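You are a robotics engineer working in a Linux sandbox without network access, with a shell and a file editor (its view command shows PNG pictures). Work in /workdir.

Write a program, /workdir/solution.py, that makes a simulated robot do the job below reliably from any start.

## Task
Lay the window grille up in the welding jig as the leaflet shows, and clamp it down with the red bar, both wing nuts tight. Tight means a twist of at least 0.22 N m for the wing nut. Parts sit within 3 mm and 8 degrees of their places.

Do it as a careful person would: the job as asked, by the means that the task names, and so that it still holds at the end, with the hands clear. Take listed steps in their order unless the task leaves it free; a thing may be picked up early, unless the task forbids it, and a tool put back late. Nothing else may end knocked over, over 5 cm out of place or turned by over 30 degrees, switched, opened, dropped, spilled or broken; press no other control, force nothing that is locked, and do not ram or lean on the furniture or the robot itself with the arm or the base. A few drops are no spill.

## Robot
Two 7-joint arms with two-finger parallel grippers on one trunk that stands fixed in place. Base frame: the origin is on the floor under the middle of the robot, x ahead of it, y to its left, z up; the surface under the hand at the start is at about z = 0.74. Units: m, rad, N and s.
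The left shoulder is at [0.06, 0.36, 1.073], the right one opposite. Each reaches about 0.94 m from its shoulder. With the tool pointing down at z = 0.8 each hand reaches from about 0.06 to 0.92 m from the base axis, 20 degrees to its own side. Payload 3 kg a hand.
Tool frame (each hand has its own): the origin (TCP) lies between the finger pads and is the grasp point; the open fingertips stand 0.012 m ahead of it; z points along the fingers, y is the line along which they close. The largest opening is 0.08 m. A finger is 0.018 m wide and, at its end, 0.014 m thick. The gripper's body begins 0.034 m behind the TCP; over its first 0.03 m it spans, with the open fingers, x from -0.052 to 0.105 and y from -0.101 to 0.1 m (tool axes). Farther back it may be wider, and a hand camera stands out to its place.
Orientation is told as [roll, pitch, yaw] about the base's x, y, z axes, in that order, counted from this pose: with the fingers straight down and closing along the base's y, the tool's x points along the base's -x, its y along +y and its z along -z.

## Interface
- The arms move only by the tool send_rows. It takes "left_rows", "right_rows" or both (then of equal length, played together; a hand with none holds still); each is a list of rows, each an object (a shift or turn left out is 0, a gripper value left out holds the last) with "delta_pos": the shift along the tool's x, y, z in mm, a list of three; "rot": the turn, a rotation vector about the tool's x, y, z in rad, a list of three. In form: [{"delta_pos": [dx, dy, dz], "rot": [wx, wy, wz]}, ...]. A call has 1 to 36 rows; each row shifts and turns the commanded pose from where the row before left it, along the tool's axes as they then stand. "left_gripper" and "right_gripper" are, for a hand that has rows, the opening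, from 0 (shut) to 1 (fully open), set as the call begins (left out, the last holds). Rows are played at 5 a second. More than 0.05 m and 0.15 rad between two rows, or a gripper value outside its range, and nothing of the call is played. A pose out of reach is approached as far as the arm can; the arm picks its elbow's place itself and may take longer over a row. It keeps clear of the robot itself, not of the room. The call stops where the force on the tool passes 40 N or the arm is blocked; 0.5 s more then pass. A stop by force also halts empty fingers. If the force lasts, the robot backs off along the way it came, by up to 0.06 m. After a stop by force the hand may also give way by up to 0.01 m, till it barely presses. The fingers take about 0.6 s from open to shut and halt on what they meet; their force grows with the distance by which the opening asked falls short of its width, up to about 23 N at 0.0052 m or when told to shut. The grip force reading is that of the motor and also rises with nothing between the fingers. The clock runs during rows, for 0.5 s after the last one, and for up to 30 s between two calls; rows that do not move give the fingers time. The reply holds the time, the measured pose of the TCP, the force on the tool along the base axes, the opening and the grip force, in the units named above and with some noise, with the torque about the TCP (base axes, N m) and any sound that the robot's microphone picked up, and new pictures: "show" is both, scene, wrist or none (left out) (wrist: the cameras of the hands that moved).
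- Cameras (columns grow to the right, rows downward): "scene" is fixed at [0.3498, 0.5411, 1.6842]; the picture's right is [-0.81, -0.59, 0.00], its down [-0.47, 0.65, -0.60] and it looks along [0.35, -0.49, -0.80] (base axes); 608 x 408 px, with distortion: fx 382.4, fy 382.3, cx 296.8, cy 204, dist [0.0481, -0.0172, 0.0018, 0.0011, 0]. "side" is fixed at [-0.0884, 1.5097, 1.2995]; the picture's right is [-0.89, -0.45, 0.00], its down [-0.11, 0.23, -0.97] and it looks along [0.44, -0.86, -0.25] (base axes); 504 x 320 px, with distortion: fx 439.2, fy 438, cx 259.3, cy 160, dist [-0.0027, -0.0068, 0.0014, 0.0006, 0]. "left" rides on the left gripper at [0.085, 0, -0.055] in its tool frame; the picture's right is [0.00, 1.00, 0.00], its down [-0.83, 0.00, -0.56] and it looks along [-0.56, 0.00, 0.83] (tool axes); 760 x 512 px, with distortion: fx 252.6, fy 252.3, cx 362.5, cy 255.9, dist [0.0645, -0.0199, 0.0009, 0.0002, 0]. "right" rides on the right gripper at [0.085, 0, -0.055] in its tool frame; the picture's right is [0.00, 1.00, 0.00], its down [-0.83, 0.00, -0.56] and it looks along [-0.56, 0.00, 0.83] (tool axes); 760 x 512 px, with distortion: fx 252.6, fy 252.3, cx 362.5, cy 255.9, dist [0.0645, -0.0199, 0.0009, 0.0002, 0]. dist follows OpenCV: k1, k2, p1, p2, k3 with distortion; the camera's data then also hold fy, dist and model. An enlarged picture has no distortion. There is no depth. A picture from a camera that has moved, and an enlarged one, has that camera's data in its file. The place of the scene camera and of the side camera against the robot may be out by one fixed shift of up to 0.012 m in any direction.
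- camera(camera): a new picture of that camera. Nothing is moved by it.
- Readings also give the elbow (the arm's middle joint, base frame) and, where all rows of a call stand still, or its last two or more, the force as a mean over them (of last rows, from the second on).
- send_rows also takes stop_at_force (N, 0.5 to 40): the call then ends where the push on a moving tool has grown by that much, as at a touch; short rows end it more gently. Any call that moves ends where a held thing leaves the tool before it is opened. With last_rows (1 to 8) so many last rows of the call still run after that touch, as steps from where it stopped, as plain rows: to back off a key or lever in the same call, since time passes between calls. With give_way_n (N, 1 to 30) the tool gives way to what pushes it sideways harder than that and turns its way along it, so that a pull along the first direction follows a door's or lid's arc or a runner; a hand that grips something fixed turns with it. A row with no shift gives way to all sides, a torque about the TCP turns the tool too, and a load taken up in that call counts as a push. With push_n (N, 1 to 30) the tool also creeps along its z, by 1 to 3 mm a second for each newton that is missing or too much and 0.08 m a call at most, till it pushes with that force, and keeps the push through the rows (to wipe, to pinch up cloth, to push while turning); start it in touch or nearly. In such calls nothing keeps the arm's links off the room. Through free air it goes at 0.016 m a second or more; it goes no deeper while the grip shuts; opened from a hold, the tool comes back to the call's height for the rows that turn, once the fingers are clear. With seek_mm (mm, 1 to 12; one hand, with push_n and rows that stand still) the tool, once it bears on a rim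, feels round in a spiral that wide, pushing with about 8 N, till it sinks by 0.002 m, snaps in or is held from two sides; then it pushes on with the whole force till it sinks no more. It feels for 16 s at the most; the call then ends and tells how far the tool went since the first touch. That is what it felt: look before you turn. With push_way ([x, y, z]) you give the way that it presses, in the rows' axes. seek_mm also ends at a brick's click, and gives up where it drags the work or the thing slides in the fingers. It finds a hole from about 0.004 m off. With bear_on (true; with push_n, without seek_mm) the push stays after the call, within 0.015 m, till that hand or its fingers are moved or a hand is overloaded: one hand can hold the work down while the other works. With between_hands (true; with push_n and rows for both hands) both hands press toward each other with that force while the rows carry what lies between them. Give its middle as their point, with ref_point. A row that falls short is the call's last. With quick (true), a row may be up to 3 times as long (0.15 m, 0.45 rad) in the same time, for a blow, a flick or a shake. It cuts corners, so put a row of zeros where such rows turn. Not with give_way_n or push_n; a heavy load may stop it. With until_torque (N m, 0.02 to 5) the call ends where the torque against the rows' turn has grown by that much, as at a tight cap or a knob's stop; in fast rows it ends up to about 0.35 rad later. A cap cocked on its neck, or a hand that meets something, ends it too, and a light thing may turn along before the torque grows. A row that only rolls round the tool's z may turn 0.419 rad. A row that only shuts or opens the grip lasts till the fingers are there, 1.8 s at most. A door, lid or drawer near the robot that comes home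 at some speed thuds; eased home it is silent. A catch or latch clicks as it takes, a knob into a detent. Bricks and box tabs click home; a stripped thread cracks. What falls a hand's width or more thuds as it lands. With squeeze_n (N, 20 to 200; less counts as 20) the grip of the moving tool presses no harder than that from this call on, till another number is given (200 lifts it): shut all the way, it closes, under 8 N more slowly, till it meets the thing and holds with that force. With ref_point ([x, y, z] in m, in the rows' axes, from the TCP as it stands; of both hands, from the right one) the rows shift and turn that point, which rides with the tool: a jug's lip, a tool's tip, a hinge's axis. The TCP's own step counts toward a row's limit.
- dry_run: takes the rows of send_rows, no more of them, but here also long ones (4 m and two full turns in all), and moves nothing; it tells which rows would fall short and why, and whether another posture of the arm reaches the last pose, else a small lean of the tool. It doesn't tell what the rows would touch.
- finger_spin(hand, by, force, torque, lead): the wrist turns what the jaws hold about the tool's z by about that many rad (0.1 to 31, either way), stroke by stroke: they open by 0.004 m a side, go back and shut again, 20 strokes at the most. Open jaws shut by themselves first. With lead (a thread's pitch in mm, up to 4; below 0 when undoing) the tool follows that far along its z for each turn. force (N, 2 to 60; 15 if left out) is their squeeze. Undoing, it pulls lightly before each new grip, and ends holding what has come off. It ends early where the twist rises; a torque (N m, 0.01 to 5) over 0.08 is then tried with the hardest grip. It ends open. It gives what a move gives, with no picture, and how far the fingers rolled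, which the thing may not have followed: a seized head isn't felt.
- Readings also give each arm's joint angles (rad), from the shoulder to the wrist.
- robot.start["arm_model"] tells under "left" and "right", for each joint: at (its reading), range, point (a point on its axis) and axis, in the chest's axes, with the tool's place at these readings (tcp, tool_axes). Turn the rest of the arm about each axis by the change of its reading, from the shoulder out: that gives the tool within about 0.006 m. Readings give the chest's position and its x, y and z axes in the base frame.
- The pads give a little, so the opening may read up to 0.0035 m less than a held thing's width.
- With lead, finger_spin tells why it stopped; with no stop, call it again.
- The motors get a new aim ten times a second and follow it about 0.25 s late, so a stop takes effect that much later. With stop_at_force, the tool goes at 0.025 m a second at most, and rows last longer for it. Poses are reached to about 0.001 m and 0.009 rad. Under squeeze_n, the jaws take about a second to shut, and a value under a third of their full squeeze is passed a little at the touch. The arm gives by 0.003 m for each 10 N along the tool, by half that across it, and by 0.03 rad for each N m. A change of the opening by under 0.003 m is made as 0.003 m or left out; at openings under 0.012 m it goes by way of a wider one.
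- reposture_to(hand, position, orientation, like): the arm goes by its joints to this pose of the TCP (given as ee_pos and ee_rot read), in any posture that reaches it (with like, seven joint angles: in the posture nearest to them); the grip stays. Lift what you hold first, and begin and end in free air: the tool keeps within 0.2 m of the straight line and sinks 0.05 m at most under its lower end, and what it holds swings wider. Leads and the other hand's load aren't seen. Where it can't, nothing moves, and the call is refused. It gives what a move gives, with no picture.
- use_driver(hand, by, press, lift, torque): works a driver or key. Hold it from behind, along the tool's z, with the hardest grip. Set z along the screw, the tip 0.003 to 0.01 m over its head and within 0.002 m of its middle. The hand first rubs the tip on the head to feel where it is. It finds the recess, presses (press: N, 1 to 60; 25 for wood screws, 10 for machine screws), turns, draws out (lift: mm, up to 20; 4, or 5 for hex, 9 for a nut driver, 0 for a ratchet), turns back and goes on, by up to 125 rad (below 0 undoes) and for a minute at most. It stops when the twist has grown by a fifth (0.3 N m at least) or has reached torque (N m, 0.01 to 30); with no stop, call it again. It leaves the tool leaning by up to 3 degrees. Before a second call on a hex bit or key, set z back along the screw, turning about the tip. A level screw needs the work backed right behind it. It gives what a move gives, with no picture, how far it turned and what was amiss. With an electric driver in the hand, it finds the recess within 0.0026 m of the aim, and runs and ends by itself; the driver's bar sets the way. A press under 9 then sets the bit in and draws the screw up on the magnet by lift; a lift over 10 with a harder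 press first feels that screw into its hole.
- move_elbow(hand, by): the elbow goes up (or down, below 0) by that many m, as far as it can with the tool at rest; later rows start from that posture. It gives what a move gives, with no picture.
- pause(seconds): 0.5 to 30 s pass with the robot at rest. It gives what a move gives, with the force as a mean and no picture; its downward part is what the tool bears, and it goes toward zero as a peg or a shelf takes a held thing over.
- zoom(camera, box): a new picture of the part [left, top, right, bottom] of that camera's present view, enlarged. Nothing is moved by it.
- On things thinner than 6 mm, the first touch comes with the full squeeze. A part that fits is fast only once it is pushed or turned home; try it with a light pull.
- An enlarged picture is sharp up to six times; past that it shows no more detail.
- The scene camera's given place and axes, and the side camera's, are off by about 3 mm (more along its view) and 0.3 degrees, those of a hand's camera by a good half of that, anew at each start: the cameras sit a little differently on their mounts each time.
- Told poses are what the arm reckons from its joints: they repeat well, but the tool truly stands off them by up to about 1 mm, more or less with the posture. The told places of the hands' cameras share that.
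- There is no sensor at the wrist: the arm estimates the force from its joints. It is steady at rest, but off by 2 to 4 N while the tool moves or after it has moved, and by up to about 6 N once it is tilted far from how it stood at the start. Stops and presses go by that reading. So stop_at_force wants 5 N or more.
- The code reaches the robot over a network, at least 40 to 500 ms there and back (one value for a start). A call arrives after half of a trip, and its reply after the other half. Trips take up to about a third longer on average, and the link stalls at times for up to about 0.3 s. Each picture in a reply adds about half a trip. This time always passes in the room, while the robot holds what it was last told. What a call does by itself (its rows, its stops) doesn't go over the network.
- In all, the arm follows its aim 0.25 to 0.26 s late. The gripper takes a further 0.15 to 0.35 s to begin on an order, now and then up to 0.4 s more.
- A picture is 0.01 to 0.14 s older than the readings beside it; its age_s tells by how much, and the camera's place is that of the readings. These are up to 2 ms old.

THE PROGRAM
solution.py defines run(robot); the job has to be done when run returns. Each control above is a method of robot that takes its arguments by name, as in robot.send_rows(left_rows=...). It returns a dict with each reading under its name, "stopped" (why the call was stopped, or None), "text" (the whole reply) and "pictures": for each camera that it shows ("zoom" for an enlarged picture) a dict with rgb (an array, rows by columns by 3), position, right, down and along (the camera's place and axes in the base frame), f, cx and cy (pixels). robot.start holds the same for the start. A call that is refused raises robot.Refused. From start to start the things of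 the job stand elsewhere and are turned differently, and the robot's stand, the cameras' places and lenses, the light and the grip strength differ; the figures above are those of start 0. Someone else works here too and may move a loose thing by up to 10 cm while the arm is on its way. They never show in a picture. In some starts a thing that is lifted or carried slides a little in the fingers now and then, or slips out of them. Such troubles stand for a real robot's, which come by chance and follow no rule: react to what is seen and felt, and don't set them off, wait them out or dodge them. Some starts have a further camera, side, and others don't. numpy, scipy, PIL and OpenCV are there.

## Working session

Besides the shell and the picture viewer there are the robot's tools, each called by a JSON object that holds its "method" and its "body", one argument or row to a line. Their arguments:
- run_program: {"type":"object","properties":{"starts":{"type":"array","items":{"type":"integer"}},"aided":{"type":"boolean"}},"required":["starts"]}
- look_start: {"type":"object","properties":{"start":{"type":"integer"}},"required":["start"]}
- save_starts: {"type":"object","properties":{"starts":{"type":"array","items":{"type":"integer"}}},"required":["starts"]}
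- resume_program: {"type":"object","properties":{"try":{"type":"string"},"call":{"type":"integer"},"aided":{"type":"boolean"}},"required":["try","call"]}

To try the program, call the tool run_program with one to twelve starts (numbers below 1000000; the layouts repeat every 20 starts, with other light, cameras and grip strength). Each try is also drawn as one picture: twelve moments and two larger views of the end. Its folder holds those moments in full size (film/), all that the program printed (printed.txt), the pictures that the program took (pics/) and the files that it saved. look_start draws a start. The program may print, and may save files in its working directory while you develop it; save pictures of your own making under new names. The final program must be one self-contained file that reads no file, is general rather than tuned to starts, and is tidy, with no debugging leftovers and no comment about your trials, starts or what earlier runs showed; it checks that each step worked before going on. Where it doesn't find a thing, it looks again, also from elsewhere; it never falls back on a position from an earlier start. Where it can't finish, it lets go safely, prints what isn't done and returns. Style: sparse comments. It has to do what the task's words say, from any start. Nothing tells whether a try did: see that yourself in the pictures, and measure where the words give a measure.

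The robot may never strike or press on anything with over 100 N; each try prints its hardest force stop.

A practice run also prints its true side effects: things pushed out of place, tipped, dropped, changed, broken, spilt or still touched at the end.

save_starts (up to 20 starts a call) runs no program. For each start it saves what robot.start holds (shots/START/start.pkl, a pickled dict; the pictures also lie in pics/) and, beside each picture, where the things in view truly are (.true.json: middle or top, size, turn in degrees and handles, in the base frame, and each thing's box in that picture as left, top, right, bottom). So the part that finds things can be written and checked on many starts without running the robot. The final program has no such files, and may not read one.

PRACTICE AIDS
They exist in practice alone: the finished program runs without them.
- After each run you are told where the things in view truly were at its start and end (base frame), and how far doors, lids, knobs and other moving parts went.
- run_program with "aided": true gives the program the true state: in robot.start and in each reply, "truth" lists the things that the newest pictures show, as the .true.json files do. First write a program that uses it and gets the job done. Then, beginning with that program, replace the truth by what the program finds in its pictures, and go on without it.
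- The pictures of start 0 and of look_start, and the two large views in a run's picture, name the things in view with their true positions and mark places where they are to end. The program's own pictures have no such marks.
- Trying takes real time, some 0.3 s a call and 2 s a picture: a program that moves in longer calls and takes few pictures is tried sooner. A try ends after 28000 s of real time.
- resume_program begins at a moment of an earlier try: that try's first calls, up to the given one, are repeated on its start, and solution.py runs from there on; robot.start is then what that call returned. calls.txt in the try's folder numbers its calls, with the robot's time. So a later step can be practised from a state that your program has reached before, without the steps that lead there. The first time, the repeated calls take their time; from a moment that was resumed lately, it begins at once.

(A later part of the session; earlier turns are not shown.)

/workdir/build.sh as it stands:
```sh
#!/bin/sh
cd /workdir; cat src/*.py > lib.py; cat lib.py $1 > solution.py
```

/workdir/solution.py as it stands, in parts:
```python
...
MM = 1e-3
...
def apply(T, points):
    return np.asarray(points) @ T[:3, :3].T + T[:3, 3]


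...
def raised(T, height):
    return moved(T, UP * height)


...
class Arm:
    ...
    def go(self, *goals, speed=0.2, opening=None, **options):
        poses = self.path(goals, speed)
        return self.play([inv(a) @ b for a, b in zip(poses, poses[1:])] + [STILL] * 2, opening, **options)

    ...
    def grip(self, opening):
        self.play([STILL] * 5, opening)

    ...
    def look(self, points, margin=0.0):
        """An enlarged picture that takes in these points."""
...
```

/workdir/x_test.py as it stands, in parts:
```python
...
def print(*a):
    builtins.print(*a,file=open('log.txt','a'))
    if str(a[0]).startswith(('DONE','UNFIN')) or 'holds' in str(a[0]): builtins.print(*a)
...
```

{"method": "run_program", "body": {
  "starts": [221,224,226,229,237]
}}

```text
start 221: the program ran to its end; ended at 1395 s after 473 calls; force stops 1, the hardest at 40 N; side effects: none; picture: runs/055_start221/film.png
truly, at the start (base frame, m): long rail middle [0.675, 0.401, 0.756], turned -90.0 degrees; long rail middle [0.675, 0.437, 0.756], turned -90.0 degrees; plain bar middle [0.675, 0.329, 0.756], turned -90.0 degrees; plain bar middle [0.675, 0.365, 0.756], turned -90.0 degrees; twisted bar middle [0.675, 0.257, 0.756], turned -90.0 degrees; twisted bar middle [0.675, 0.293, 0.756], turned -90.0 degrees; iron scroll middle [0.773, -0.135, 0.756], turned -90.0 degrees; iron scroll middle [0.773, -0.221, 0.756], turned -90.0 degrees; iron scroll middle [0.754, -0.331, 0.756], turned -163.0 degrees; iron scroll middle [0.659, -0.135, 0.756], turned -90.0 degrees; iron ring middle [0.673, -0.221, 0.756], turned -90.0 degrees; iron ring middle [0.673, -0.307, 0.756], turned -90.0 degrees; brass diamond middle [0.527, -0.12, 0.756],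 turned 11.0 degrees; brass spear tip middle [0.568, -0.328, 0.756], turned -112.0 degrees; brass spear tip middle [0.421, -0.255, 0.746], turned -20.0 degrees; clamp bar middle [0.675, 0.477, 0.754], turned -90.0 degrees
truly, at the end (base frame, m): long rail middle [0.746, 0.076, 0.762], turned -180.0 degrees; long rail middle [0.565, 0.075, 0.762], turned -180.0 degrees; plain bar middle [0.656, -0.028, 0.762], turned -90.0 degrees; plain bar middle [0.655, 0.179, 0.762], turned -90.0 degrees; twisted bar middle [0.656, 0.11, 0.762], turned -90.0 degrees; twisted bar middle [0.656, 0.04, 0.762], turned -90.0 degrees; iron scroll middle [0.699, 0.145, 0.762], turned -91.0 degrees; iron scroll middle [0.699, 0.006, 0.762], turned 90.0 degrees; iron scroll middle [0.614, 0.006, 0.762], turned 90.0 degrees; iron scroll middle [0.614, 0.145, 0.762], turned -90.0 degrees; iron ring middle [0.712, 0.076, 0.762], turned -142.0 degrees; iron ring middle [0.6, 0.075, 0.762], turned -134.0 degrees; brass diamond middle [0.656, 0.076, 0.762], turned 90.0 degrees; brass spear tip middle [0.773, 0.041, 0.762], turned -90.0 degrees; brass spear tip middle [0.774, 0.11, 0.762], turned -90.0 degrees; clamp bar middle [0.657, 0.076, 0.772], turned -180.0 degrees
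the wing nut needs another grip; trying again
the right wing nut holds 0.47 N m
the left wing nut holds 0.92 N m
The grille is laid up and clamped, and both wing nuts are tight.

start 224: the program ran to its end; ended at 1336 s after 482 calls; force stops 0; side effects: none; picture: runs/055_start224/film.png
truly, at the start (base frame, m): long rail middle [0.675, 0.401, 0.756], turned -90.0 degrees; long rail middle [0.675, 0.437, 0.756], turned -90.0 degrees; plain bar middle [0.735, 0.325, 0.756], turned -90.0 degrees; plain bar middle [0.647, 0.364, 0.756], turned 89.0 degrees; twisted bar middle [0.675, 0.257, 0.756], turned -90.0 degrees; twisted bar middle [0.675, 0.293, 0.756], turned -90.0 degrees; iron scroll middle [0.773, -0.135, 0.756], turned -90.0 degrees; iron scroll middle [0.811, -0.223, 0.756], turned 57.0 degrees; iron scroll middle [0.819, -0.363, 0.754], turned -65.0 degrees; iron scroll middle [0.666, -0.121, 0.756], turned 93.0 degrees; iron ring middle [0.673, -0.221, 0.756], turned -90.0 degrees; iron ring middle [0.664, -0.336, 0.756], turned -51.0 degrees; brass diamond middle [0.461, -0.048, 0.746], turned -118.0 degrees; brass spear tip middle [0.504, -0.223, 0.752], turned 61.0 degrees; brass spear tip middle [0.596, -0.23, 0.756], turned 98.0 degrees; clamp bar middle [0.675, 0.477, 0.754], turned -90.0 degrees
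truly, at the end (base frame, m): long rail middle [0.566, 0.075, 0.762], turned -180.0 degrees; long rail middle [0.747, 0.075, 0.762], turned -180.0 degrees; plain bar middle [0.656, 0.179, 0.762], turned -90.0 degrees; plain bar middle [0.657, -0.029, 0.762], turned 90.0 degrees; twisted bar middle [0.657, 0.11, 0.762], turned -90.0 degrees; twisted bar middle [0.657, 0.04, 0.762], turned -90.0 degrees; iron scroll middle [0.699, 0.145, 0.762], turned -90.0 degrees; iron scroll middle [0.699, 0.006, 0.762], turned 90.0 degrees; iron scroll middle [0.613, 0.144, 0.762], turned -90.0 degrees; iron scroll middle [0.614, 0.006, 0.762], turned 90.0 degrees; iron ring middle [0.6, 0.074, 0.762], turned -174.0 degrees; iron ring middle [0.713, 0.076, 0.762], turned -82.0 degrees; brass diamond middle [0.657, 0.075, 0.762], turned -90.0 degrees; brass spear tip middle [0.774, 0.109, 0.762], turned -90.0 degrees; brass spear tip middle [0.774, 0.041, 0.762], turned -90.0 degrees; clamp bar middle [0.657, 0.075, 0.772], turned 180.0 degrees
the fingers met something beside the scroll; trying again
the wing nut is not where it was; trying again
the wing nut needs another grip; trying again
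the right wing nut holds 0.35 N m
the left wing nut holds 0.84 N m
The grille is laid up and clamped, and both wing nuts are tight.

start 226: the program ran to its end; ended at 1326 s after 484 calls; force stops 0; side effects: none; picture: runs/055_start226/film.png
truly, at the start (base frame, m): long rail middle [0.775, 0.351, 0.756], turned -90.0 degrees; long rail middle [0.775, 0.387, 0.756], turned -90.0 degrees; plain bar middle [0.775, 0.279, 0.756], turned -90.0 degrees; plain bar middle [0.775, 0.315, 0.756], turned -90.0 degrees; twisted bar middle [0.775, 0.207, 0.756], turned -90.0 degrees; twisted bar middle [0.775, 0.243, 0.756], turned -90.0 degrees; iron scroll middle [0.873, -0.185, 0.756], turned -90.0 degrees; iron scroll middle [0.901, -0.273, 0.756], turned 66.0 degrees; iron scroll middle [0.87, -0.415, 0.754], turned 174.0 degrees; iron scroll middle [0.744, -0.182, 0.756], turned 180.0 degrees; iron ring middle [0.773, -0.271, 0.756], turned -90.0 degrees; iron ring middle [0.74, -0.415, 0.753], turned 167.0 degrees; brass diamond middle [0.547, -0.401, 0.746], turned 30.0 degrees; brass spear tip middle [0.479, -0.284, 0.746], turned -57.0 degrees; brass spear tip middle [0.603, -0.261, 0.751], turned -8.0 degrees; clamp bar middle [0.775, 0.427, 0.754], turned -90.0 degrees
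truly, at the end (base frame, m): long rail middle [0.847, 0.024, 0.762], turned 180.0 degrees; long rail middle [0.666, 0.025, 0.762], turned 180.0 degrees; plain bar middle [0.757, 0.129, 0.762], turned -90.0 degrees; plain bar middle [0.757, -0.079, 0.762], turned -90.0 degrees; twisted bar middle [0.757, 0.059, 0.762], turned -90.0 degrees; twisted bar middle [0.756, -0.009, 0.762], turned -90.0 degrees; iron scroll middle [0.713, -0.045, 0.762], turned 87.0 degrees; iron scroll middle [0.799, 0.094, 0.762], turned -90.0 degrees; iron scroll middle [0.715, 0.094, 0.762], turned -90.0 degrees; iron scroll middle [0.799, -0.045, 0.762], turned 91.0 degrees; iron ring middle [0.813, 0.025, 0.762], turned -155.0 degrees; iron ring middle [0.7, 0.025, 0.762], turned 63.0 degrees; brass diamond middle [0.756, 0.025, 0.762], turned 0.0 degrees; brass spear tip middle [0.874, -0.01, 0.762], turned -90.0 degrees; brass spear tip middle [0.874, 0.06, 0.762], turned -90.0 degrees; clamp bar middle [0.757, 0.025, 0.772], turned 180.0 degrees
the spear tip needs another grip; trying again
the right wing nut holds 0.63 N m
the left wing nut holds 0.91 N m
The grille is laid up and clamped, and both wing nuts are tight.

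start 229: the program ran to its end; ended at 1505 s after 546 calls; force stops 0; side effects: none; picture: runs/055_start229/film.png
truly, at the start (base frame, m): long rail middle [0.746, 0.294, 0.756], turned 95.0 degrees; long rail middle [0.775, 0.337, 0.756], turned -90.0 degrees; plain bar middle [0.775, 0.229, 0.756], turned -90.0 degrees; plain bar middle [0.8, 0.419, 0.746], turned -90.0 degrees; twisted bar middle [0.775, 0.157, 0.756], turned -90.0 degrees; twisted bar middle [0.775, 0.193, 0.756], turned -90.0 degrees; iron scroll middle [0.873, -0.235, 0.756], turned -90.0 degrees; iron scroll middle [0.912, -0.342, 0.756], turned 128.0 degrees; iron scroll middle [0.907, -0.462, 0.754], turned 4.0 degrees; iron scroll middle [0.759, -0.235, 0.756], turned -90.0 degrees; iron ring middle [0.773, -0.321, 0.756], turned -90.0 degrees; iron ring middle [0.806, -0.444, 0.756], turned 15.0 degrees; brass diamond middle [0.551, -0.151, 0.746], turned -112.0 degrees; brass spear tip middle [0.606, -0.376, 0.751], turned -16.0 degrees; brass spear tip middle [0.569, -0.238, 0.746], turned 114.0 degrees; clamp bar middle [0.775, 0.377, 0.754], turned -90.0 degrees
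truly, at the end (base frame, m): long rail middle [0.847, -0.025, 0.762], turned 0.0 degrees; long rail middle [0.666, -0.025, 0.762], turned -180.0 degrees; plain bar middle [0.757, -0.129, 0.762], turned 90.0 degrees; plain bar middle [0.756, 0.079, 0.762], turned -90.0 degrees; twisted bar middle [0.757, -0.06, 0.762], turned 90.0 degrees; twisted bar middle [0.756, 0.01, 0.762], turned -90.0 degrees; iron scroll middle [0.715, -0.094, 0.762], turned 90.0 degrees; iron scroll middle [0.799, 0.045, 0.762], turned -90.0 degrees; iron scroll middle [0.714, 0.045, 0.762], turned -90.0 degrees; iron scroll middle [0.8, -0.094, 0.762], turned 90.0 degrees; iron ring middle [0.701, -0.025, 0.762], turned -116.0 degrees; iron ring middle [0.813, -0.025, 0.762], turned -23.0 degrees; brass diamond middle [0.757, -0.026, 0.762], turned -89.0 degrees; brass spear tip middle [0.874, 0.01, 0.762], turned -89.0 degrees; brass spear tip middle [0.874, -0.059, 0.762], turned -90.0 degrees; clamp bar middle [0.757, -0.024, 0.772], turned 180.0 degrees
the long rail is not where it was; trying again
the scroll slipped out of the fingers; trying again
the scroll slipped out of the fingers; trying again
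the scroll slipped out of the fingers; trying again
the spear tip needs another grip; trying again
the wing nut needs another grip; trying again
the right wing nut holds 0.45 N m
the left wing nut holds 0.71 N m
The grille is laid up and clamped, and both wing nuts are tight.

start 237: the program ran to its end; ended at 1406 s after 512 calls; force stops 0; side effects: none; picture: runs/055_start237/film.png
truly, at the start (base frame, m): long rail middle [0.675, 0.301, 0.756], turned -90.0 degrees; long rail middle [0.675, 0.337, 0.756], turned -90.0 degrees; plain bar middle [0.675, 0.229, 0.756], turned -90.0 degrees; plain bar middle [0.675, 0.265, 0.756], turned -90.0 degrees; twisted bar middle [0.675, 0.157, 0.756], turned -90.0 degrees; twisted bar middle [0.675, 0.193, 0.756], turned -90.0 degrees; iron scroll middle [0.773, -0.235, 0.756], turned -90.0 degrees; iron scroll middle [0.849, -0.315, 0.753], turned -94.0 degrees; iron scroll middle [0.843, -0.455, 0.752], turned -22.0 degrees; iron scroll middle [0.659, -0.235, 0.756], turned -90.0 degrees; iron ring middle [0.719, -0.313, 0.756], turned -98.0 degrees; iron ring middle [0.673, -0.407, 0.756], turned -90.0 degrees; brass diamond middle [0.365, -0.253, 0.746], turned -58.0 degrees; brass spear tip middle [0.559, -0.346, 0.756], turned 65.0 degrees; brass spear tip middle [0.447, -0.192, 0.746], turned 81.0 degrees; clamp bar middle [0.675, 0.377, 0.754], turned -90.0 degrees
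truly, at the end (base frame, m): long rail middle [0.748, -0.026, 0.762], turned -180.0 degrees; long rail middle [0.566, -0.025, 0.762], turned 180.0 degrees; plain bar middle [0.657, 0.078, 0.762], turned -90.0 degrees; plain bar middle [0.657, -0.129, 0.762], turned -90.0 degrees; twisted bar middle [0.658, 0.01, 0.762], turned -90.0 degrees; twisted bar middle [0.657, -0.06, 0.762], turned -90.0 degrees; iron scroll middle [0.615, -0.095, 0.762], turned 90.0 degrees; iron scroll middle [0.615, 0.044, 0.762], turned -90.0 degrees; iron scroll middle [0.7, 0.044, 0.762], turned -90.0 degrees; iron scroll middle [0.7, -0.095, 0.762], turned 90.0 degrees; iron ring middle [0.6, -0.026, 0.762], turned -130.0 degrees; iron ring middle [0.713, -0.025, 0.762], turned -133.0 degrees; brass diamond middle [0.657, -0.026, 0.762], turned -90.0 degrees; brass spear tip middle [0.774, 0.01, 0.762], turned -90.0 degrees; brass spear tip middle [0.775, -0.06, 0.762], turned -90.0 degrees; clamp bar middle [0.657, -0.025, 0.772], turned -180.0 degrees
the right wing nut holds 0.23 N m
the left wing nut holds 0.45 N m
the right wing nut holds 0.64 N m
The grille is laid up and clamped, and both wing nuts are tight.
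```

```bash
cd /workdir; cmp solution.py <(cat src/*.py) && echo same; ls runs/055_start221 runs/055_start221/film; grep -n -i "force\|stop" runs/055_start221/calls.txt | head
```

```text
same
runs/055_start221:
calls.txt
film
film.png
pics
printed.txt
solution.py

runs/055_start221/film:
00_0s.png
01_39s.png
02_81s.png
03_137s.png
04_200s.png
05_287s.png
06_402s.png
07_561s.png
08_734s.png
09_986s.png
10_1210s.png
11_1395s.png
```

View /workdir/runs/055_start221/film.png

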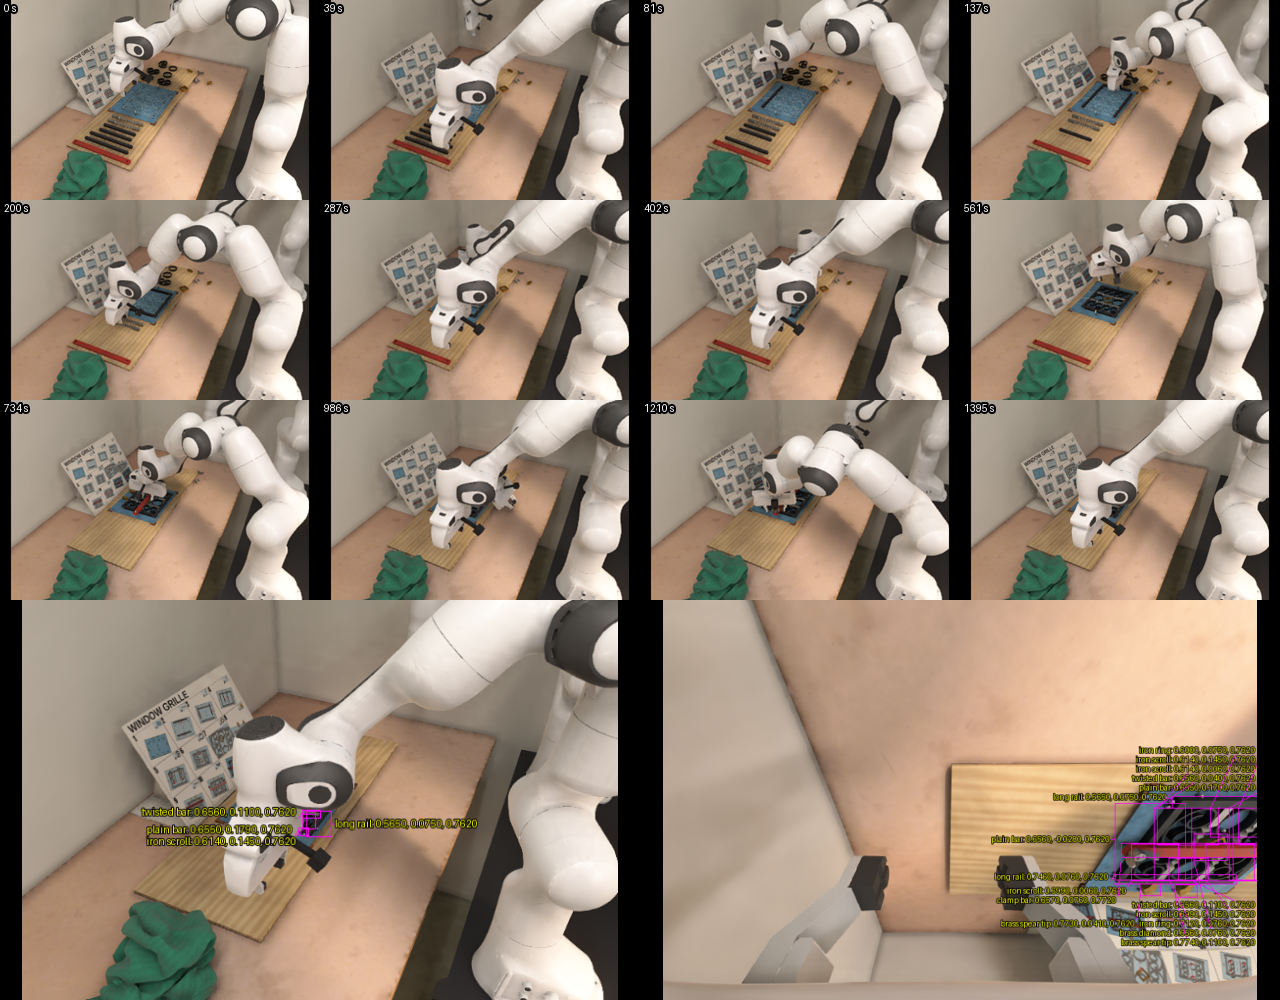

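{"method": "run_program", "body": {
  "starts": [236,232,238,223,222]
}}

```text
start 236: the program ran to its end; ended at 1502 s after 482 calls; force stops 0; side effects: none; picture: runs/056_start236/film.png
truly, at the start (base frame, m): long rail middle [0.775, 0.351, 0.756], turned -90.0 degrees; long rail middle [0.775, 0.387, 0.756], turned -90.0 degrees; plain bar middle [0.775, 0.279, 0.756], turned -90.0 degrees; plain bar middle [0.867, 0.313, 0.756], turned 93.0 degrees; twisted bar middle [0.775, 0.207, 0.756], turned -90.0 degrees; twisted bar middle [0.775, 0.243, 0.756], turned -90.0 degrees; iron scroll middle [0.873, -0.185, 0.756], turned -90.0 degrees; iron scroll middle [0.925, -0.271, 0.756], turned -96.0 degrees; iron scroll middle [0.895, -0.382, 0.756], turned 134.0 degrees; iron scroll middle [0.759, -0.185, 0.756], turned -90.0 degrees; iron ring middle [0.773, -0.271, 0.756], turned -90.0 degrees; iron ring middle [0.773, -0.357, 0.756], turned -90.0 degrees; brass diamond middle [0.486, -0.257, 0.746], turned -122.0 degrees; brass spear tip middle [0.692, -0.284, 0.756], turned -52.0 degrees; brass spear tip middle [0.608, -0.174, 0.752], turned -22.0 degrees; clamp bar middle [0.775, 0.427, 0.754], turned -90.0 degrees
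truly, at the end (base frame, m): long rail middle [0.666, 0.025, 0.762], turned -180.0 degrees; long rail middle [0.847, 0.025, 0.762], turned -180.0 degrees; plain bar middle [0.756, -0.079, 0.762], turned -90.0 degrees; plain bar middle [0.757, 0.129, 0.762], turned 90.0 degrees; twisted bar middle [0.757, -0.01, 0.762], turned -90.0 degrees; twisted bar middle [0.757, 0.06, 0.762], turned -90.0 degrees; iron scroll middle [0.713, -0.044, 0.762], turned 90.0 degrees; iron scroll middle [0.714, 0.095, 0.762], turned -90.0 degrees; iron scroll middle [0.798, 0.095, 0.762], turned -90.0 degrees; iron scroll middle [0.799, -0.044, 0.762], turned 90.0 degrees; iron ring middle [0.813, 0.025, 0.762], turned -156.0 degrees; iron ring middle [0.7, 0.025, 0.762], turned -124.0 degrees; brass diamond middle [0.756, 0.025, 0.762], turned 180.0 degrees; brass spear tip middle [0.874, -0.009, 0.762], turned -90.0 degrees; brass spear tip middle [0.874, 0.06, 0.762], turned -90.0 degrees; clamp bar middle [0.756, 0.026, 0.772], turned -180.0 degrees
the right wing nut holds 0.56 N m
the left wing nut holds 0.80 N m
The grille is laid up and clamped, and both wing nuts are tight.

start 232: the program ran to its end; ended at 1495 s after 503 calls; force stops 0; side effects: none; picture: runs/056_start232/film.png
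truly, at the start (base frame, m): long rail middle [0.725, 0.301, 0.756], turned -90.0 degrees; long rail middle [0.725, 0.337, 0.756], turned -90.0 degrees; plain bar middle [0.725, 0.229, 0.756], turned -90.0 degrees; plain bar middle [0.725, 0.265, 0.756], turned -90.0 degrees; twisted bar middle [0.725, 0.157, 0.756], turned -90.0 degrees; twisted bar middle [0.725, 0.193, 0.756], turned -90.0 degrees; iron scroll middle [0.823, -0.235, 0.756], turned -90.0 degrees; iron scroll middle [0.823, -0.321, 0.756], turned -90.0 degrees; iron scroll middle [0.89, -0.406, 0.755], turned 80.0 degrees; iron scroll middle [0.709, -0.235, 0.756], turned -90.0 degrees; iron ring middle [0.723, -0.321, 0.756], turned -90.0 degrees; iron ring middle [0.745, -0.453, 0.756], turned 104.0 degrees; brass diamond middle [0.464, -0.235, 0.746], turned -39.0 degrees; brass spear tip middle [0.416, -0.345, 0.746], turned 59.0 degrees; brass spear tip middle [0.529, -0.157, 0.746], turned 168.0 degrees; clamp bar middle [0.646, 0.391, 0.754], turned -92.0 degrees
truly, at the end (base frame, m): long rail middle [0.616, -0.025, 0.762], turned -180.0 degrees; long rail middle [0.797, -0.024, 0.762], turned -180.0 degrees; plain bar middle [0.707, -0.129, 0.762], turned -90.0 degrees; plain bar middle [0.706, 0.079, 0.762], turned -90.0 degrees; twisted bar middle [0.706, -0.059, 0.762], turned -90.0 degrees; twisted bar middle [0.707, 0.009, 0.762], turned -90.0 degrees; iron scroll middle [0.749, 0.044, 0.762], turned -90.0 degrees; iron scroll middle [0.749, -0.095, 0.762], turned 91.0 degrees; iron scroll middle [0.664, 0.044, 0.762], turned -90.0 degrees; iron scroll middle [0.664, -0.095, 0.762], turned 90.0 degrees; iron ring middle [0.651, -0.025, 0.762], turned -112.0 degrees; iron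 ring middle [0.763, -0.025, 0.762], turned -3.0 degrees; brass diamond middle [0.706, -0.025, 0.762], turned -90.0 degrees; brass spear tip middle [0.823, 0.009, 0.762], turned -90.0 degrees; brass spear tip middle [0.824, -0.06, 0.762], turned -90.0 degrees; clamp bar middle [0.707, -0.025, 0.772], turned 180.0 degrees
the long rail does not sit in its place; trying again
the scroll slipped out of the fingers; trying again
the scroll slipped out of the fingers; trying again
the ring slipped out of the fingers; trying again
the ring needs another grip; trying again
the right wing nut holds 0.44 N m
the left wing nut holds 0.84 N m
The grille is laid up and clamped, and both wing nuts are tight.

start 238: the program ran to its end; ended at 1222 s after 433 calls; force stops 0; side effects: none; picture: runs/056_start238/film.png
truly, at the start (base frame, m): long rail middle [0.725, 0.351, 0.756], turned -90.0 degrees; long rail middle [0.725, 0.387, 0.756], turned -90.0 degrees; plain bar middle [0.725, 0.279, 0.756], turned -90.0 degrees; plain bar middle [0.697, 0.316, 0.756], turned 95.0 degrees; twisted bar middle [0.725, 0.207, 0.756], turned -90.0 degrees; twisted bar middle [0.725, 0.243, 0.756], turned -90.0 degrees; iron scroll middle [0.823, -0.185, 0.756], turned -90.0 degrees; iron scroll middle [0.823, -0.271, 0.756], turned -90.0 degrees; iron scroll middle [0.839, -0.398, 0.756], turned 115.0 degrees; iron scroll middle [0.709, -0.185, 0.756], turned -90.0 degrees; iron ring middle [0.726, -0.288, 0.756], turned 146.0 degrees; iron ring middle [0.713, -0.4, 0.756], turned 143.0 degrees; brass diamond middle [0.421, -0.179, 0.746], turned -81.0 degrees; brass spear tip middle [0.51, -0.384, 0.746], turned -43.0 degrees; brass spear tip middle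 [0.632, -0.325, 0.756], turned 159.0 degrees; clamp bar middle [0.725, 0.427, 0.754], turned -90.0 degrees
truly, at the end (base frame, m): long rail middle [0.616, 0.025, 0.762], turned 180.0 degrees; long rail middle [0.797, 0.025, 0.762], turned 180.0 degrees; plain bar middle [0.707, -0.079, 0.762], turned -90.0 degrees; plain bar middle [0.706, 0.128, 0.762], turned 90.0 degrees; twisted bar middle [0.706, 0.06, 0.762], turned -90.0 degrees; twisted bar middle [0.707, -0.01, 0.762], turned -90.0 degrees; iron scroll middle [0.75, 0.093, 0.762], turned -90.0 degrees; iron scroll middle [0.664, -0.045, 0.762], turned 91.0 degrees; iron scroll middle [0.749, -0.045, 0.762], turned 90.0 degrees; iron scroll middle [0.664, 0.094, 0.762], turned -90.0 degrees; iron ring middle [0.763, 0.024, 0.762], turned 95.0 degrees; iron ring middle [0.65, 0.025, 0.762], turned 110.0 degrees; brass diamond middle [0.706, 0.025, 0.762], turned -90.0 degrees; brass spear tip middle [0.824, -0.01, 0.762], turned -90.0 degrees; brass spear tip middle [0.825, 0.059, 0.762], turned -90.0 degrees; clamp bar middle [0.707, 0.025, 0.772], turned 180.0 degrees
the long rail slipped out of the fingers; trying again
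the twisted bar needs another grip; trying again
the right wing nut holds 0.57 N m
the left wing nut holds 0.99 N m
The grille is laid up and clamped, and both wing nuts are tight.

start 223: the program ran to its end; ended at 1769 s after 652 calls; force stops 1, the hardest at 40 N; side effects: none; picture: runs/056_start223/film.png
truly, at the start (base frame, m): long rail middle [0.725, 0.301, 0.756], turned -90.0 degrees; long rail middle [0.725, 0.337, 0.756], turned -90.0 degrees; plain bar middle [0.725, 0.229, 0.756], turned -90.0 degrees; plain bar middle [0.81, 0.264, 0.756], turned 89.0 degrees; twisted bar middle [0.76, 0.159, 0.756], turned -96.0 degrees; twisted bar middle [0.725, 0.193, 0.756], turned -90.0 degrees; iron scroll middle [0.823, -0.235, 0.756], turned -90.0 degrees; iron scroll middle [0.823, -0.321, 0.756], turned -90.0 degrees; iron scroll middle [0.894, -0.399, 0.754], turned 79.0 degrees; iron scroll middle [0.709, -0.235, 0.756], turned -90.0 degrees; iron ring middle [0.73, -0.353, 0.756], turned -54.0 degrees; iron ring middle [0.705, -0.467, 0.753], turned 37.0 degrees; brass diamond middle [0.555, -0.154, 0.753], turned -83.0 degrees; brass spear tip middle [0.554, -0.443, 0.752], turned -56.0 degrees; brass spear tip middle [0.656, -0.368, 0.756], turned 161.0 degrees; clamp bar middle [0.725, 0.377, 0.754], turned -90.0 degrees
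truly, at the end (base frame, m): long rail middle [0.797, -0.025, 0.762], turned 180.0 degrees; long rail middle [0.616, -0.024, 0.762], turned 180.0 degrees; plain bar middle [0.707, -0.129, 0.762], turned -90.0 degrees; plain bar middle [0.706, 0.079, 0.762], turned 90.0 degrees; twisted bar middle [0.706, -0.06, 0.762], turned -90.0 degrees; twisted bar middle [0.707, 0.01, 0.762], turned -90.0 degrees; iron scroll middle [0.749, 0.045, 0.762], turned -90.0 degrees; iron scroll middle [0.749, -0.094, 0.762], turned 90.0 degrees; iron scroll middle [0.664, 0.045, 0.762], turned -90.0 degrees; iron scroll middle [0.663, -0.095, 0.762], turned 91.0 degrees; iron ring middle [0.763, -0.024, 0.762], turned -98.0 degrees; iron ring middle [0.65, -0.024, 0.762], turned -66.0 degrees; brass diamond middle [0.706, -0.024, 0.762], turned 0.0 degrees; brass spear tip middle [0.824, 0.01, 0.762], turned -90.0 degrees; brass spear tip middle [0.824, -0.059, 0.762], turned -90.0 degrees; clamp bar middle [0.707, -0.025, 0.772], turned 180.0 degrees
the twisted bar needs another grip; trying again
the scroll slipped out of the fingers; trying again
the wing nut slipped out of the fingers; trying again
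the wing nut is not where it was; trying again
the wing nut is not where it was; trying again
the wing nut is not where it was; trying again
the wing nut is not where it was; trying again
the wing nut is not where it was; trying again
the wing nut is not where it was; trying again
the wing nut is not where it was; trying again
the wing nut is not where it was; trying again
the wing nut is not where it was; trying again
the wing nut needs another grip; trying again
the wing nut slipped out of the fingers; trying again
the right wing nut holds 0.72 N m
the left wing nut holds 0.91 N m
The grille is laid up and clamped, and both wing nuts are tight.

start 222: the program ran to its end; ended at 1105 s after 348 calls; force stops 0; side effects: grille scroll1 is still touched; picture: runs/056_start222/film.png
truly, at the start (base frame, m): long rail middle [0.674, 0.431, 0.746], turned -89.0 degrees; long rail middle [0.687, 0.318, 0.756], turned -89.0 degrees; plain bar middle [0.725, 0.229, 0.756], turned -90.0 degrees; plain bar middle [0.725, 0.265, 0.756], turned -90.0 degrees; twisted bar middle [0.725, 0.157, 0.756], turned -90.0 degrees; twisted bar middle [0.725, 0.193, 0.756], turned -90.0 degrees; iron scroll middle [0.823, -0.235, 0.756], turned -90.0 degrees; iron scroll middle [0.889, -0.33, 0.755], turned 29.0 degrees; iron scroll middle [0.811, -0.442, 0.756], turned 15.0 degrees; iron scroll middle [0.709, -0.235, 0.756], turned -90.0 degrees; iron ring middle [0.703, -0.329, 0.756], turned 85.0 degrees; iron ring middle [0.723, -0.407, 0.756], turned -90.0 degrees; brass diamond middle [0.529, -0.153, 0.746], turned -16.0 degrees; brass spear tip middle [0.483, -0.353, 0.746], turned -150.0 degrees; brass spear tip middle [0.44, -0.156, 0.746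], turned -19.0 degrees; clamp bar middle [0.725, 0.377, 0.754], turned -90.0 degrees
truly, at the end (base frame, m): long rail middle [0.616, -0.025, 0.762], turned -180.0 degrees; long rail middle [0.798, -0.025, 0.762], turned -180.0 degrees; plain bar middle [0.708, 0.079, 0.762], turned 90.0 degrees; plain bar middle [0.707, -0.129, 0.762], turned -90.0 degrees; twisted bar middle [0.707, 0.009, 0.762], turned -90.0 degrees; twisted bar middle [0.708, -0.059, 0.762], turned -90.0 degrees; iron scroll middle [0.748, 0.045, 0.762], turned -90.0 degrees; iron scroll middle [0.474, 0.418, 0.942], turned 0.0 degrees; iron scroll middle [0.749, -0.094, 0.762], turned 90.0 degrees; iron scroll middle [0.665, -0.095, 0.762], turned 90.0 degrees; iron ring middle [0.703, -0.329, 0.756], turned 85.0 degrees; iron ring middle [0.723, -0.407, 0.756], turned -90.0 degrees; brass diamond middle [0.529, -0.153, 0.746], turned -16.0 degrees; brass spear tip middle [0.483, -0.353, 0.746], turned -150.0 degrees; brass spear tip middle [0.44, -0.156, 0.746], turned -19.0 degrees; clamp bar middle [0.725, 0.377, 0.754], turned -90.0 degrees
the long rail does not sit in its place; trying again
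the long rail is not where it was; trying again
the long rail needs another grip; trying again
the scroll is not where it was; trying again
the scroll is not seen in its place; trying again
Not finished: a scroll was not found. Not done: 1 x scroll, 2 x ring, 1 x diamond, 2 x spear tip, 1 x clamp bar, 2 x wing nut, tightening the wing nuts.
```

```bash
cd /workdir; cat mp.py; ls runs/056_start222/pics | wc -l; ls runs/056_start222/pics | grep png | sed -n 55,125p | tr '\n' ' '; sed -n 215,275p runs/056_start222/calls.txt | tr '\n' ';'
```

```text
# mp.py RUNDIR cols width first last : montage of the program's own pictures
from dev import *
import sys,glob
fs=[f for f in sorted(glob.glob(f'runs/{sys.argv[1]}/pics/*_zoom.png')) if int(sys.argv[4])<=int(f.split('/')[-1].split('_')[0])<=int(sys.argv[5])]
ims=[]
for f in fs:
    i=cv2.imread(f); cv2.putText(i,f.split('/')[-1].split('_')[0],(5,40),0,1.5,(0,255,255),3); ims.append(i)
montage(ims,int(sys.argv[2]),int(sys.argv[3]),g=.7)
222
233_zoom.png 235_zoom.png 242_zoom.png 244_zoom.png 252_zoom.png 255_zoom.png 266_zoom.png 271_zoom.png 274_zoom.png 278_zoom.png 284_zoom.png 286_zoom.png 296_zoom.png 298_zoom.png 300_zoom.png 303_zoom.png 305_zoom.png 307_zoom.png 311_zoom.png 313_zoom.png 315_zoom.png 317_zoom.png 320_zoom.png 322_zoom.png 324_zoom.png 326_zoom.png 329_zoom.png 331_zoom.png 334_zoom.png 336_zoom.png 339_zoom.png 341_zoom.png 343_zoom.png 345_zoom.png 350_zoom.png 352_zoom.png 354_zoom.png 357_zoom.png 360_zoom.png 362_zoom.png 364_zoom.png 366_zoom.png 369_zoom.png 371_zoom.png 373_zoom.png 375_zoom.png 377_zoom.png 380_zoom.png 382_zoom.png 385_zoom.png 387_zoom.png 389_zoom.png 392_zoom.png 394_zoom.png 396_zoom.png 398_zoom.png 400_zoom.png 215 491.9 s zoom;216 494.6 s send_rows;217 496.7 s send_rows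;218 498.8 s send_rows;219 501.1 s send_rows;220 508.3 s send_rows;221 510.4 s send_rows;222 512.5 s send_rows;223 515.0 s send_rows;224 520.5 s send_rows;225 520.7 s zoom;226 526.8 s send_rows;227 528.7 s reposture_to;228 532.8 s send_rows;229 536.7 s send_rows;230 536.9 s zoom;231 541.7 s send_rows;232 545.8 s send_rows;233 546.0 s zoom;234 554.2 s send_rows;235 557.8 s send_rows;236 558.0 s zoom;237 560.0 s send_rows;238 562.1 s send_rows;239 564.2 s send_rows;240 566.6 s send_rows;241 570.2 s send_rows;242 570.4 s zoom;243 572.7 s send_rows;244 572.9 s zoom;245 575.2 s send_rows;246 577.5 s send_rows;247 581.2 s send_rows;248 583.5 s send_rows;249 586.1 s send_rows;250 588.2 s send_rows;251 590.7 s send_rows;252 593.9 s send_rows;253 594.1 s zoom;254 598.4 s send_rows;255 598.6 s zoom;256 603.8 s send_rows;257 604.0 s zoom;258 617.6 s send_rows;259 617.8 s zoom;260 626.6 s send_rows;261 626.8 s zoom;262 644.8 s send_rows;263 645.0 s zoom;264 654.1 s send_rows;265 656.7 s send_rows;266 656.9 s zoom;267 667.3 s send_rows;268 667.6 s zoom;269 672.5 s send_rows;270 672.7 s zoom;271 683.5 s send_rows;272 683.7 s zoom;273 693.2 s send_rows;274 693.5 s zoom;275 705.6 s send_rows;
```

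View /workdir/runs/056_start222/film.png

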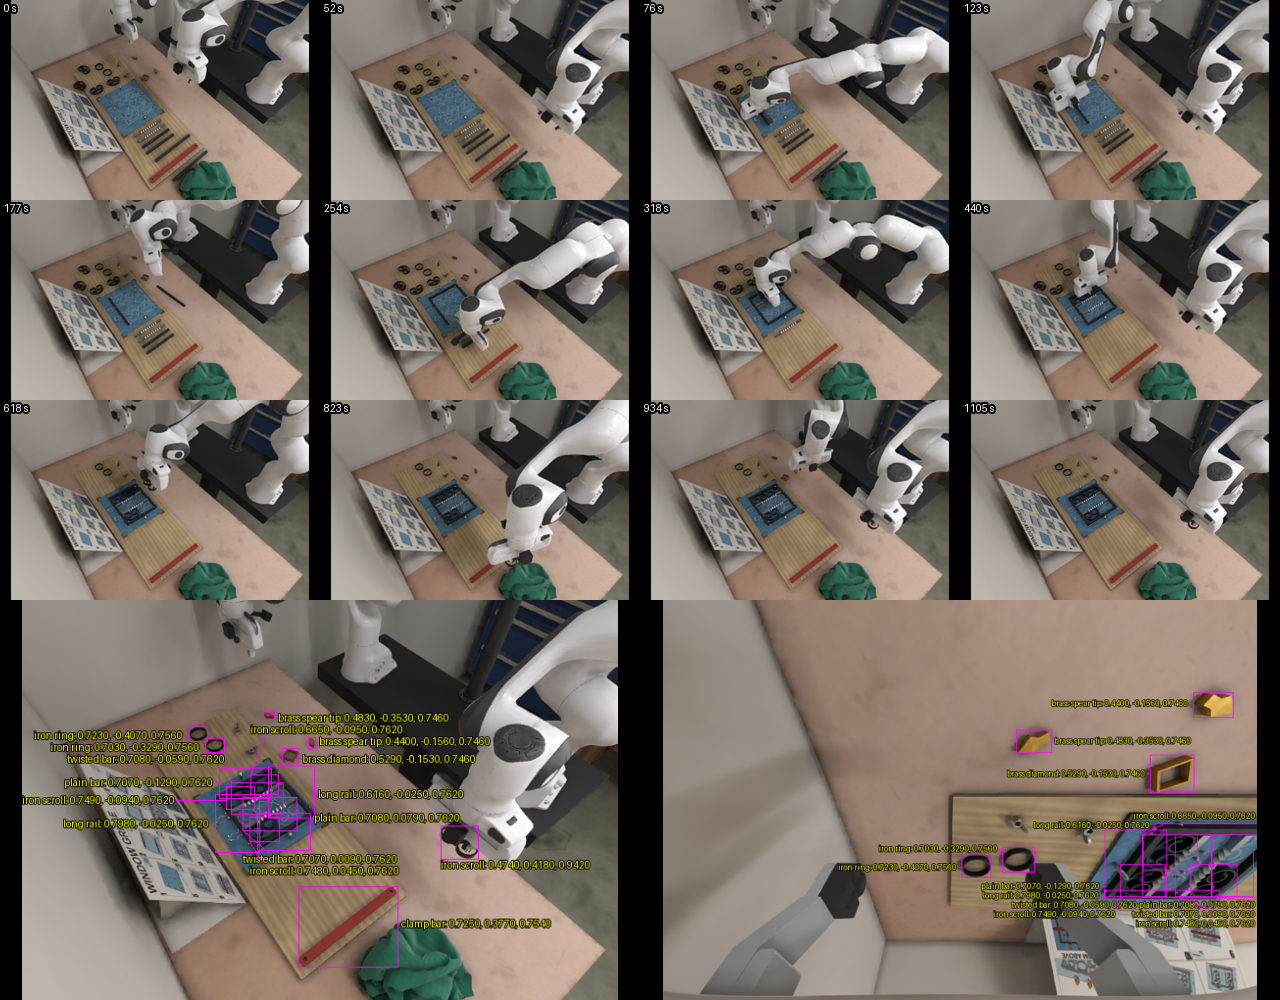

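```bash
cd /workdir; export OMP_NUM_THREADS=1; ls runs/056_start222/pics | head -8; cat runs/056_start222/pics/296_zoom.json; echo; python mp.py 056_start222 4 420 266 307; sed -n 196,214p runs/056_start222/calls.txt | tr '\n' ';'
```

```text
000_left.json
000_left.png
000_right.json
000_right.png
000_scene.json
000_scene.png
000_side.json
000_side.png
{"position": [0.5706, 0.14, 0.9627], "right": [0.7126, 0.7016, 0.0009], "down": [0.4569, -0.4652, 0.7582], "along": [0.5323, -0.5399, -0.6521], "f": 991.5, "cx": 402.9, "cy": 530.0, "age_s": 0.035}
196 452.4 s send_rows;197 452.6 s zoom;198 454.6 s send_rows;199 456.8 s send_rows;200 459.1 s send_rows;201 461.4 s send_rows;202 465.6 s send_rows;203 465.8 s zoom;204 467.5 s send_rows;205 467.7 s zoom;206 469.4 s send_rows;207 472.0 s send_rows;208 475.7 s send_rows;209 477.0 s send_rows;210 479.1 s send_rows;211 481.6 s send_rows;212 485.2 s send_rows;213 485.5 s zoom;214 491.7 s send_rows;
```

View /workdir/v/a.png

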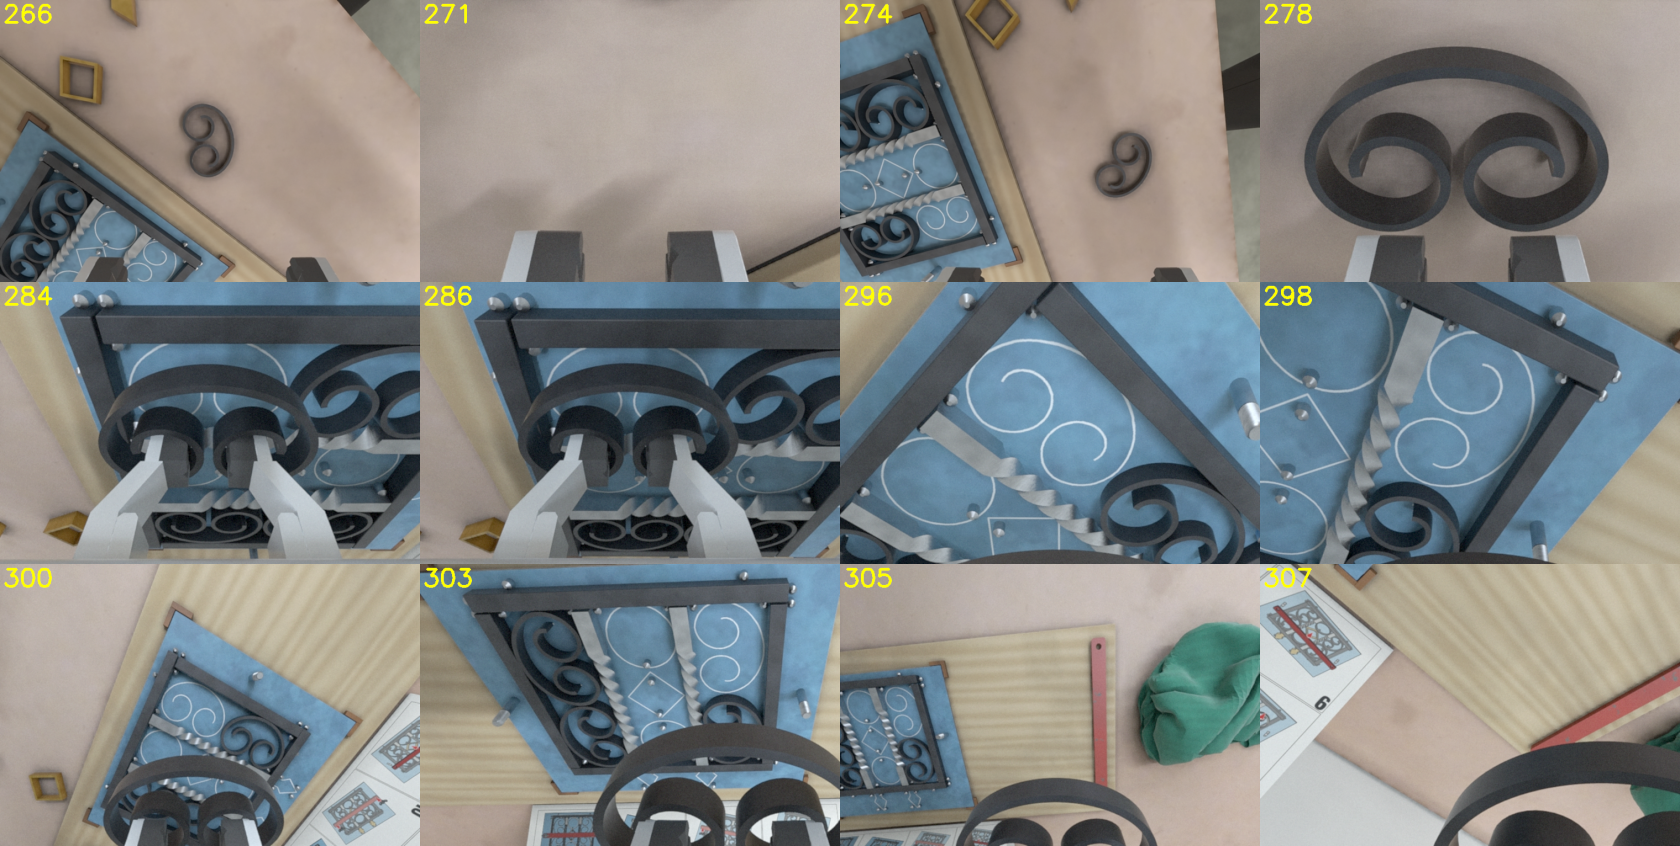

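```bash
cd /workdir; export OMP_NUM_THREADS=1; cp solution.py bak/solution_055.py; cat > x_rel.py <<'EOF'


def run(robot):
    a = Arm(robot, 'left')
    def show(t): print(t, 'w %.1f' % (a.width * 1e3), 'grip', a.reply['left_grasp_force'], 'F', a.reply['left_force'], a.reply['left_ee_pos'], a.reply['stopped'])
    show('start'); held = a.width; down = a.tool
    a.look(apply(a.tool, [[0, 0, 0]]), 0.05)
    a.grip(0.020); show('open 20')
    a.look(apply(a.tool, [[0, 0, 0]]), 0.05)
    a.grip((held + a.width) / 2); show('mid')
    a.look(apply(a.tool, [[0, 0, 0]]), 0.05)
    a.go(raised(down, 0.006), speed=0.05); show('lift 6')
    a.look(apply(a.tool, [[0, 0, 0]]), 0.05)
    for w in (20, 17, 20, 16.5, 19.5, 80, 17, 20, 17.5):
        a.grip(w * MM); show(f'ask {w}')
        a.look(apply(a.tool, [[0, 0, 0]]), 0.05)
EOF
sh build.sh x_rel.py
```

```text
(no output)
```

{"method": "resume_program", "body": {
  "try": "056_start222",
  "call": 248
}}

```text
start 222: the program ran to its end; ended at 617 s after 26 calls; force stops 0; side effects: none; picture: runs/057_start222/film.png
truly, at the start (base frame, m): long rail middle [0.674, 0.431, 0.746], turned -89.0 degrees; long rail middle [0.687, 0.318, 0.756], turned -89.0 degrees; plain bar middle [0.725, 0.229, 0.756], turned -90.0 degrees; plain bar middle [0.725, 0.265, 0.756], turned -90.0 degrees; twisted bar middle [0.725, 0.157, 0.756], turned -90.0 degrees; twisted bar middle [0.725, 0.193, 0.756], turned -90.0 degrees; iron scroll middle [0.823, -0.235, 0.756], turned -90.0 degrees; iron scroll middle [0.889, -0.33, 0.755], turned 29.0 degrees; iron scroll middle [0.811, -0.442, 0.756], turned 15.0 degrees; iron scroll middle [0.709, -0.235, 0.756], turned -90.0 degrees; iron ring middle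 [0.703, -0.329, 0.756], turned 85.0 degrees; iron ring middle [0.723, -0.407, 0.756], turned -90.0 degrees; brass diamond middle [0.529, -0.153, 0.746], turned -16.0 degrees; brass spear tip middle [0.483, -0.353, 0.746], turned -150.0 degrees; brass spear tip middle [0.44, -0.156, 0.746], turned -19.0 degrees; clamp bar middle [0.725, 0.377, 0.754], turned -90.0 degrees
truly, at the end (base frame, m): long rail middle [0.616, -0.024, 0.762], turned -180.0 degrees; long rail middle [0.798, -0.025, 0.762], turned -180.0 degrees; plain bar middle [0.707, 0.079, 0.762], turned 90.0 degrees; plain bar middle [0.707, -0.129, 0.762], turned -90.0 degrees; twisted bar middle [0.707, 0.009, 0.762], turned -90.0 degrees; twisted bar middle [0.708, -0.059, 0.762], turned -90.0 degrees; iron scroll middle [0.748, 0.045, 0.762], turned -90.0 degrees; iron scroll middle [0.664, 0.045, 0.762], turned -90.0 degrees; iron scroll middle [0.749, -0.094, 0.762], turned 90.0 degrees; iron scroll middle [0.665, -0.095, 0.762], turned 90.0 degrees; iron ring middle [0.703, -0.329, 0.756], turned 85.0 degrees; iron ring middle [0.723, -0.407, 0.756], turned -90.0 degrees; brass diamond middle [0.529, -0.153, 0.746], turned -16.0 degrees; brass spear tip middle [0.483, -0.353, 0.746], turned -150.0 degrees; brass spear tip middle [0.44, -0.156, 0.746], turned -19.0 degrees; clamp bar middle [0.725, 0.377, 0.754], turned -90.0 degrees
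start w 15.4 grip 37.2 F [0.7, -4.6, -0.4] [0.6633, 0.0359, 0.7719] None
open 20 w 16.2 grip 1.4 F [0.0, -5.2, -1.7] [0.6633, 0.036, 0.772] None
mid w 15.9 grip 6.7 F [-0.6, -4.6, -1.4] [0.6633, 0.036, 0.7721] None
lift 6 w 15.7 grip 36.9 F [-1.1, -4.4, -4.0] [0.663, 0.0362, 0.7771] None
ask 20 w 20.3 grip 0.1 F [-0.3, -3.5, -1.8] [0.663, 0.037, 0.7772] None
ask 17 w 15.9 grip 2.4 F [2.6, -5.7, -3.4] [0.6631, 0.036, 0.7777] None
ask 20 w 20.0 grip 0.0 F [-1.1, -0.8, -3.3] [0.6632, 0.0359, 0.7775] None
ask 16.5 w 16.2 grip 0.5 F [-1.0, -0.9, -3.3] [0.6632, 0.0359, 0.7775] None
ask 19.5 w 19.2 grip 0.0 F [-1.1, -0.7, -3.3] [0.6632, 0.0359, 0.7776] None
ask 80 w 25.7 grip 0.0 F [-1.0, -0.7, -3.4] [0.6632, 0.0359, 0.7775] None
ask 17 w 16.2 grip 1.0 F [-1.0, -1.0, -2.9] [0.6632, 0.0358, 0.7776] None
ask 20 w 20.0 grip 0.0 F [-0.9, -0.6, -3.2] [0.6632, 0.0358, 0.7777] None
ask 17.5 w 17.0 grip 0.0 F [-0.9, -0.7, -3.1] [0.6632, 0.0358, 0.7777] None
```

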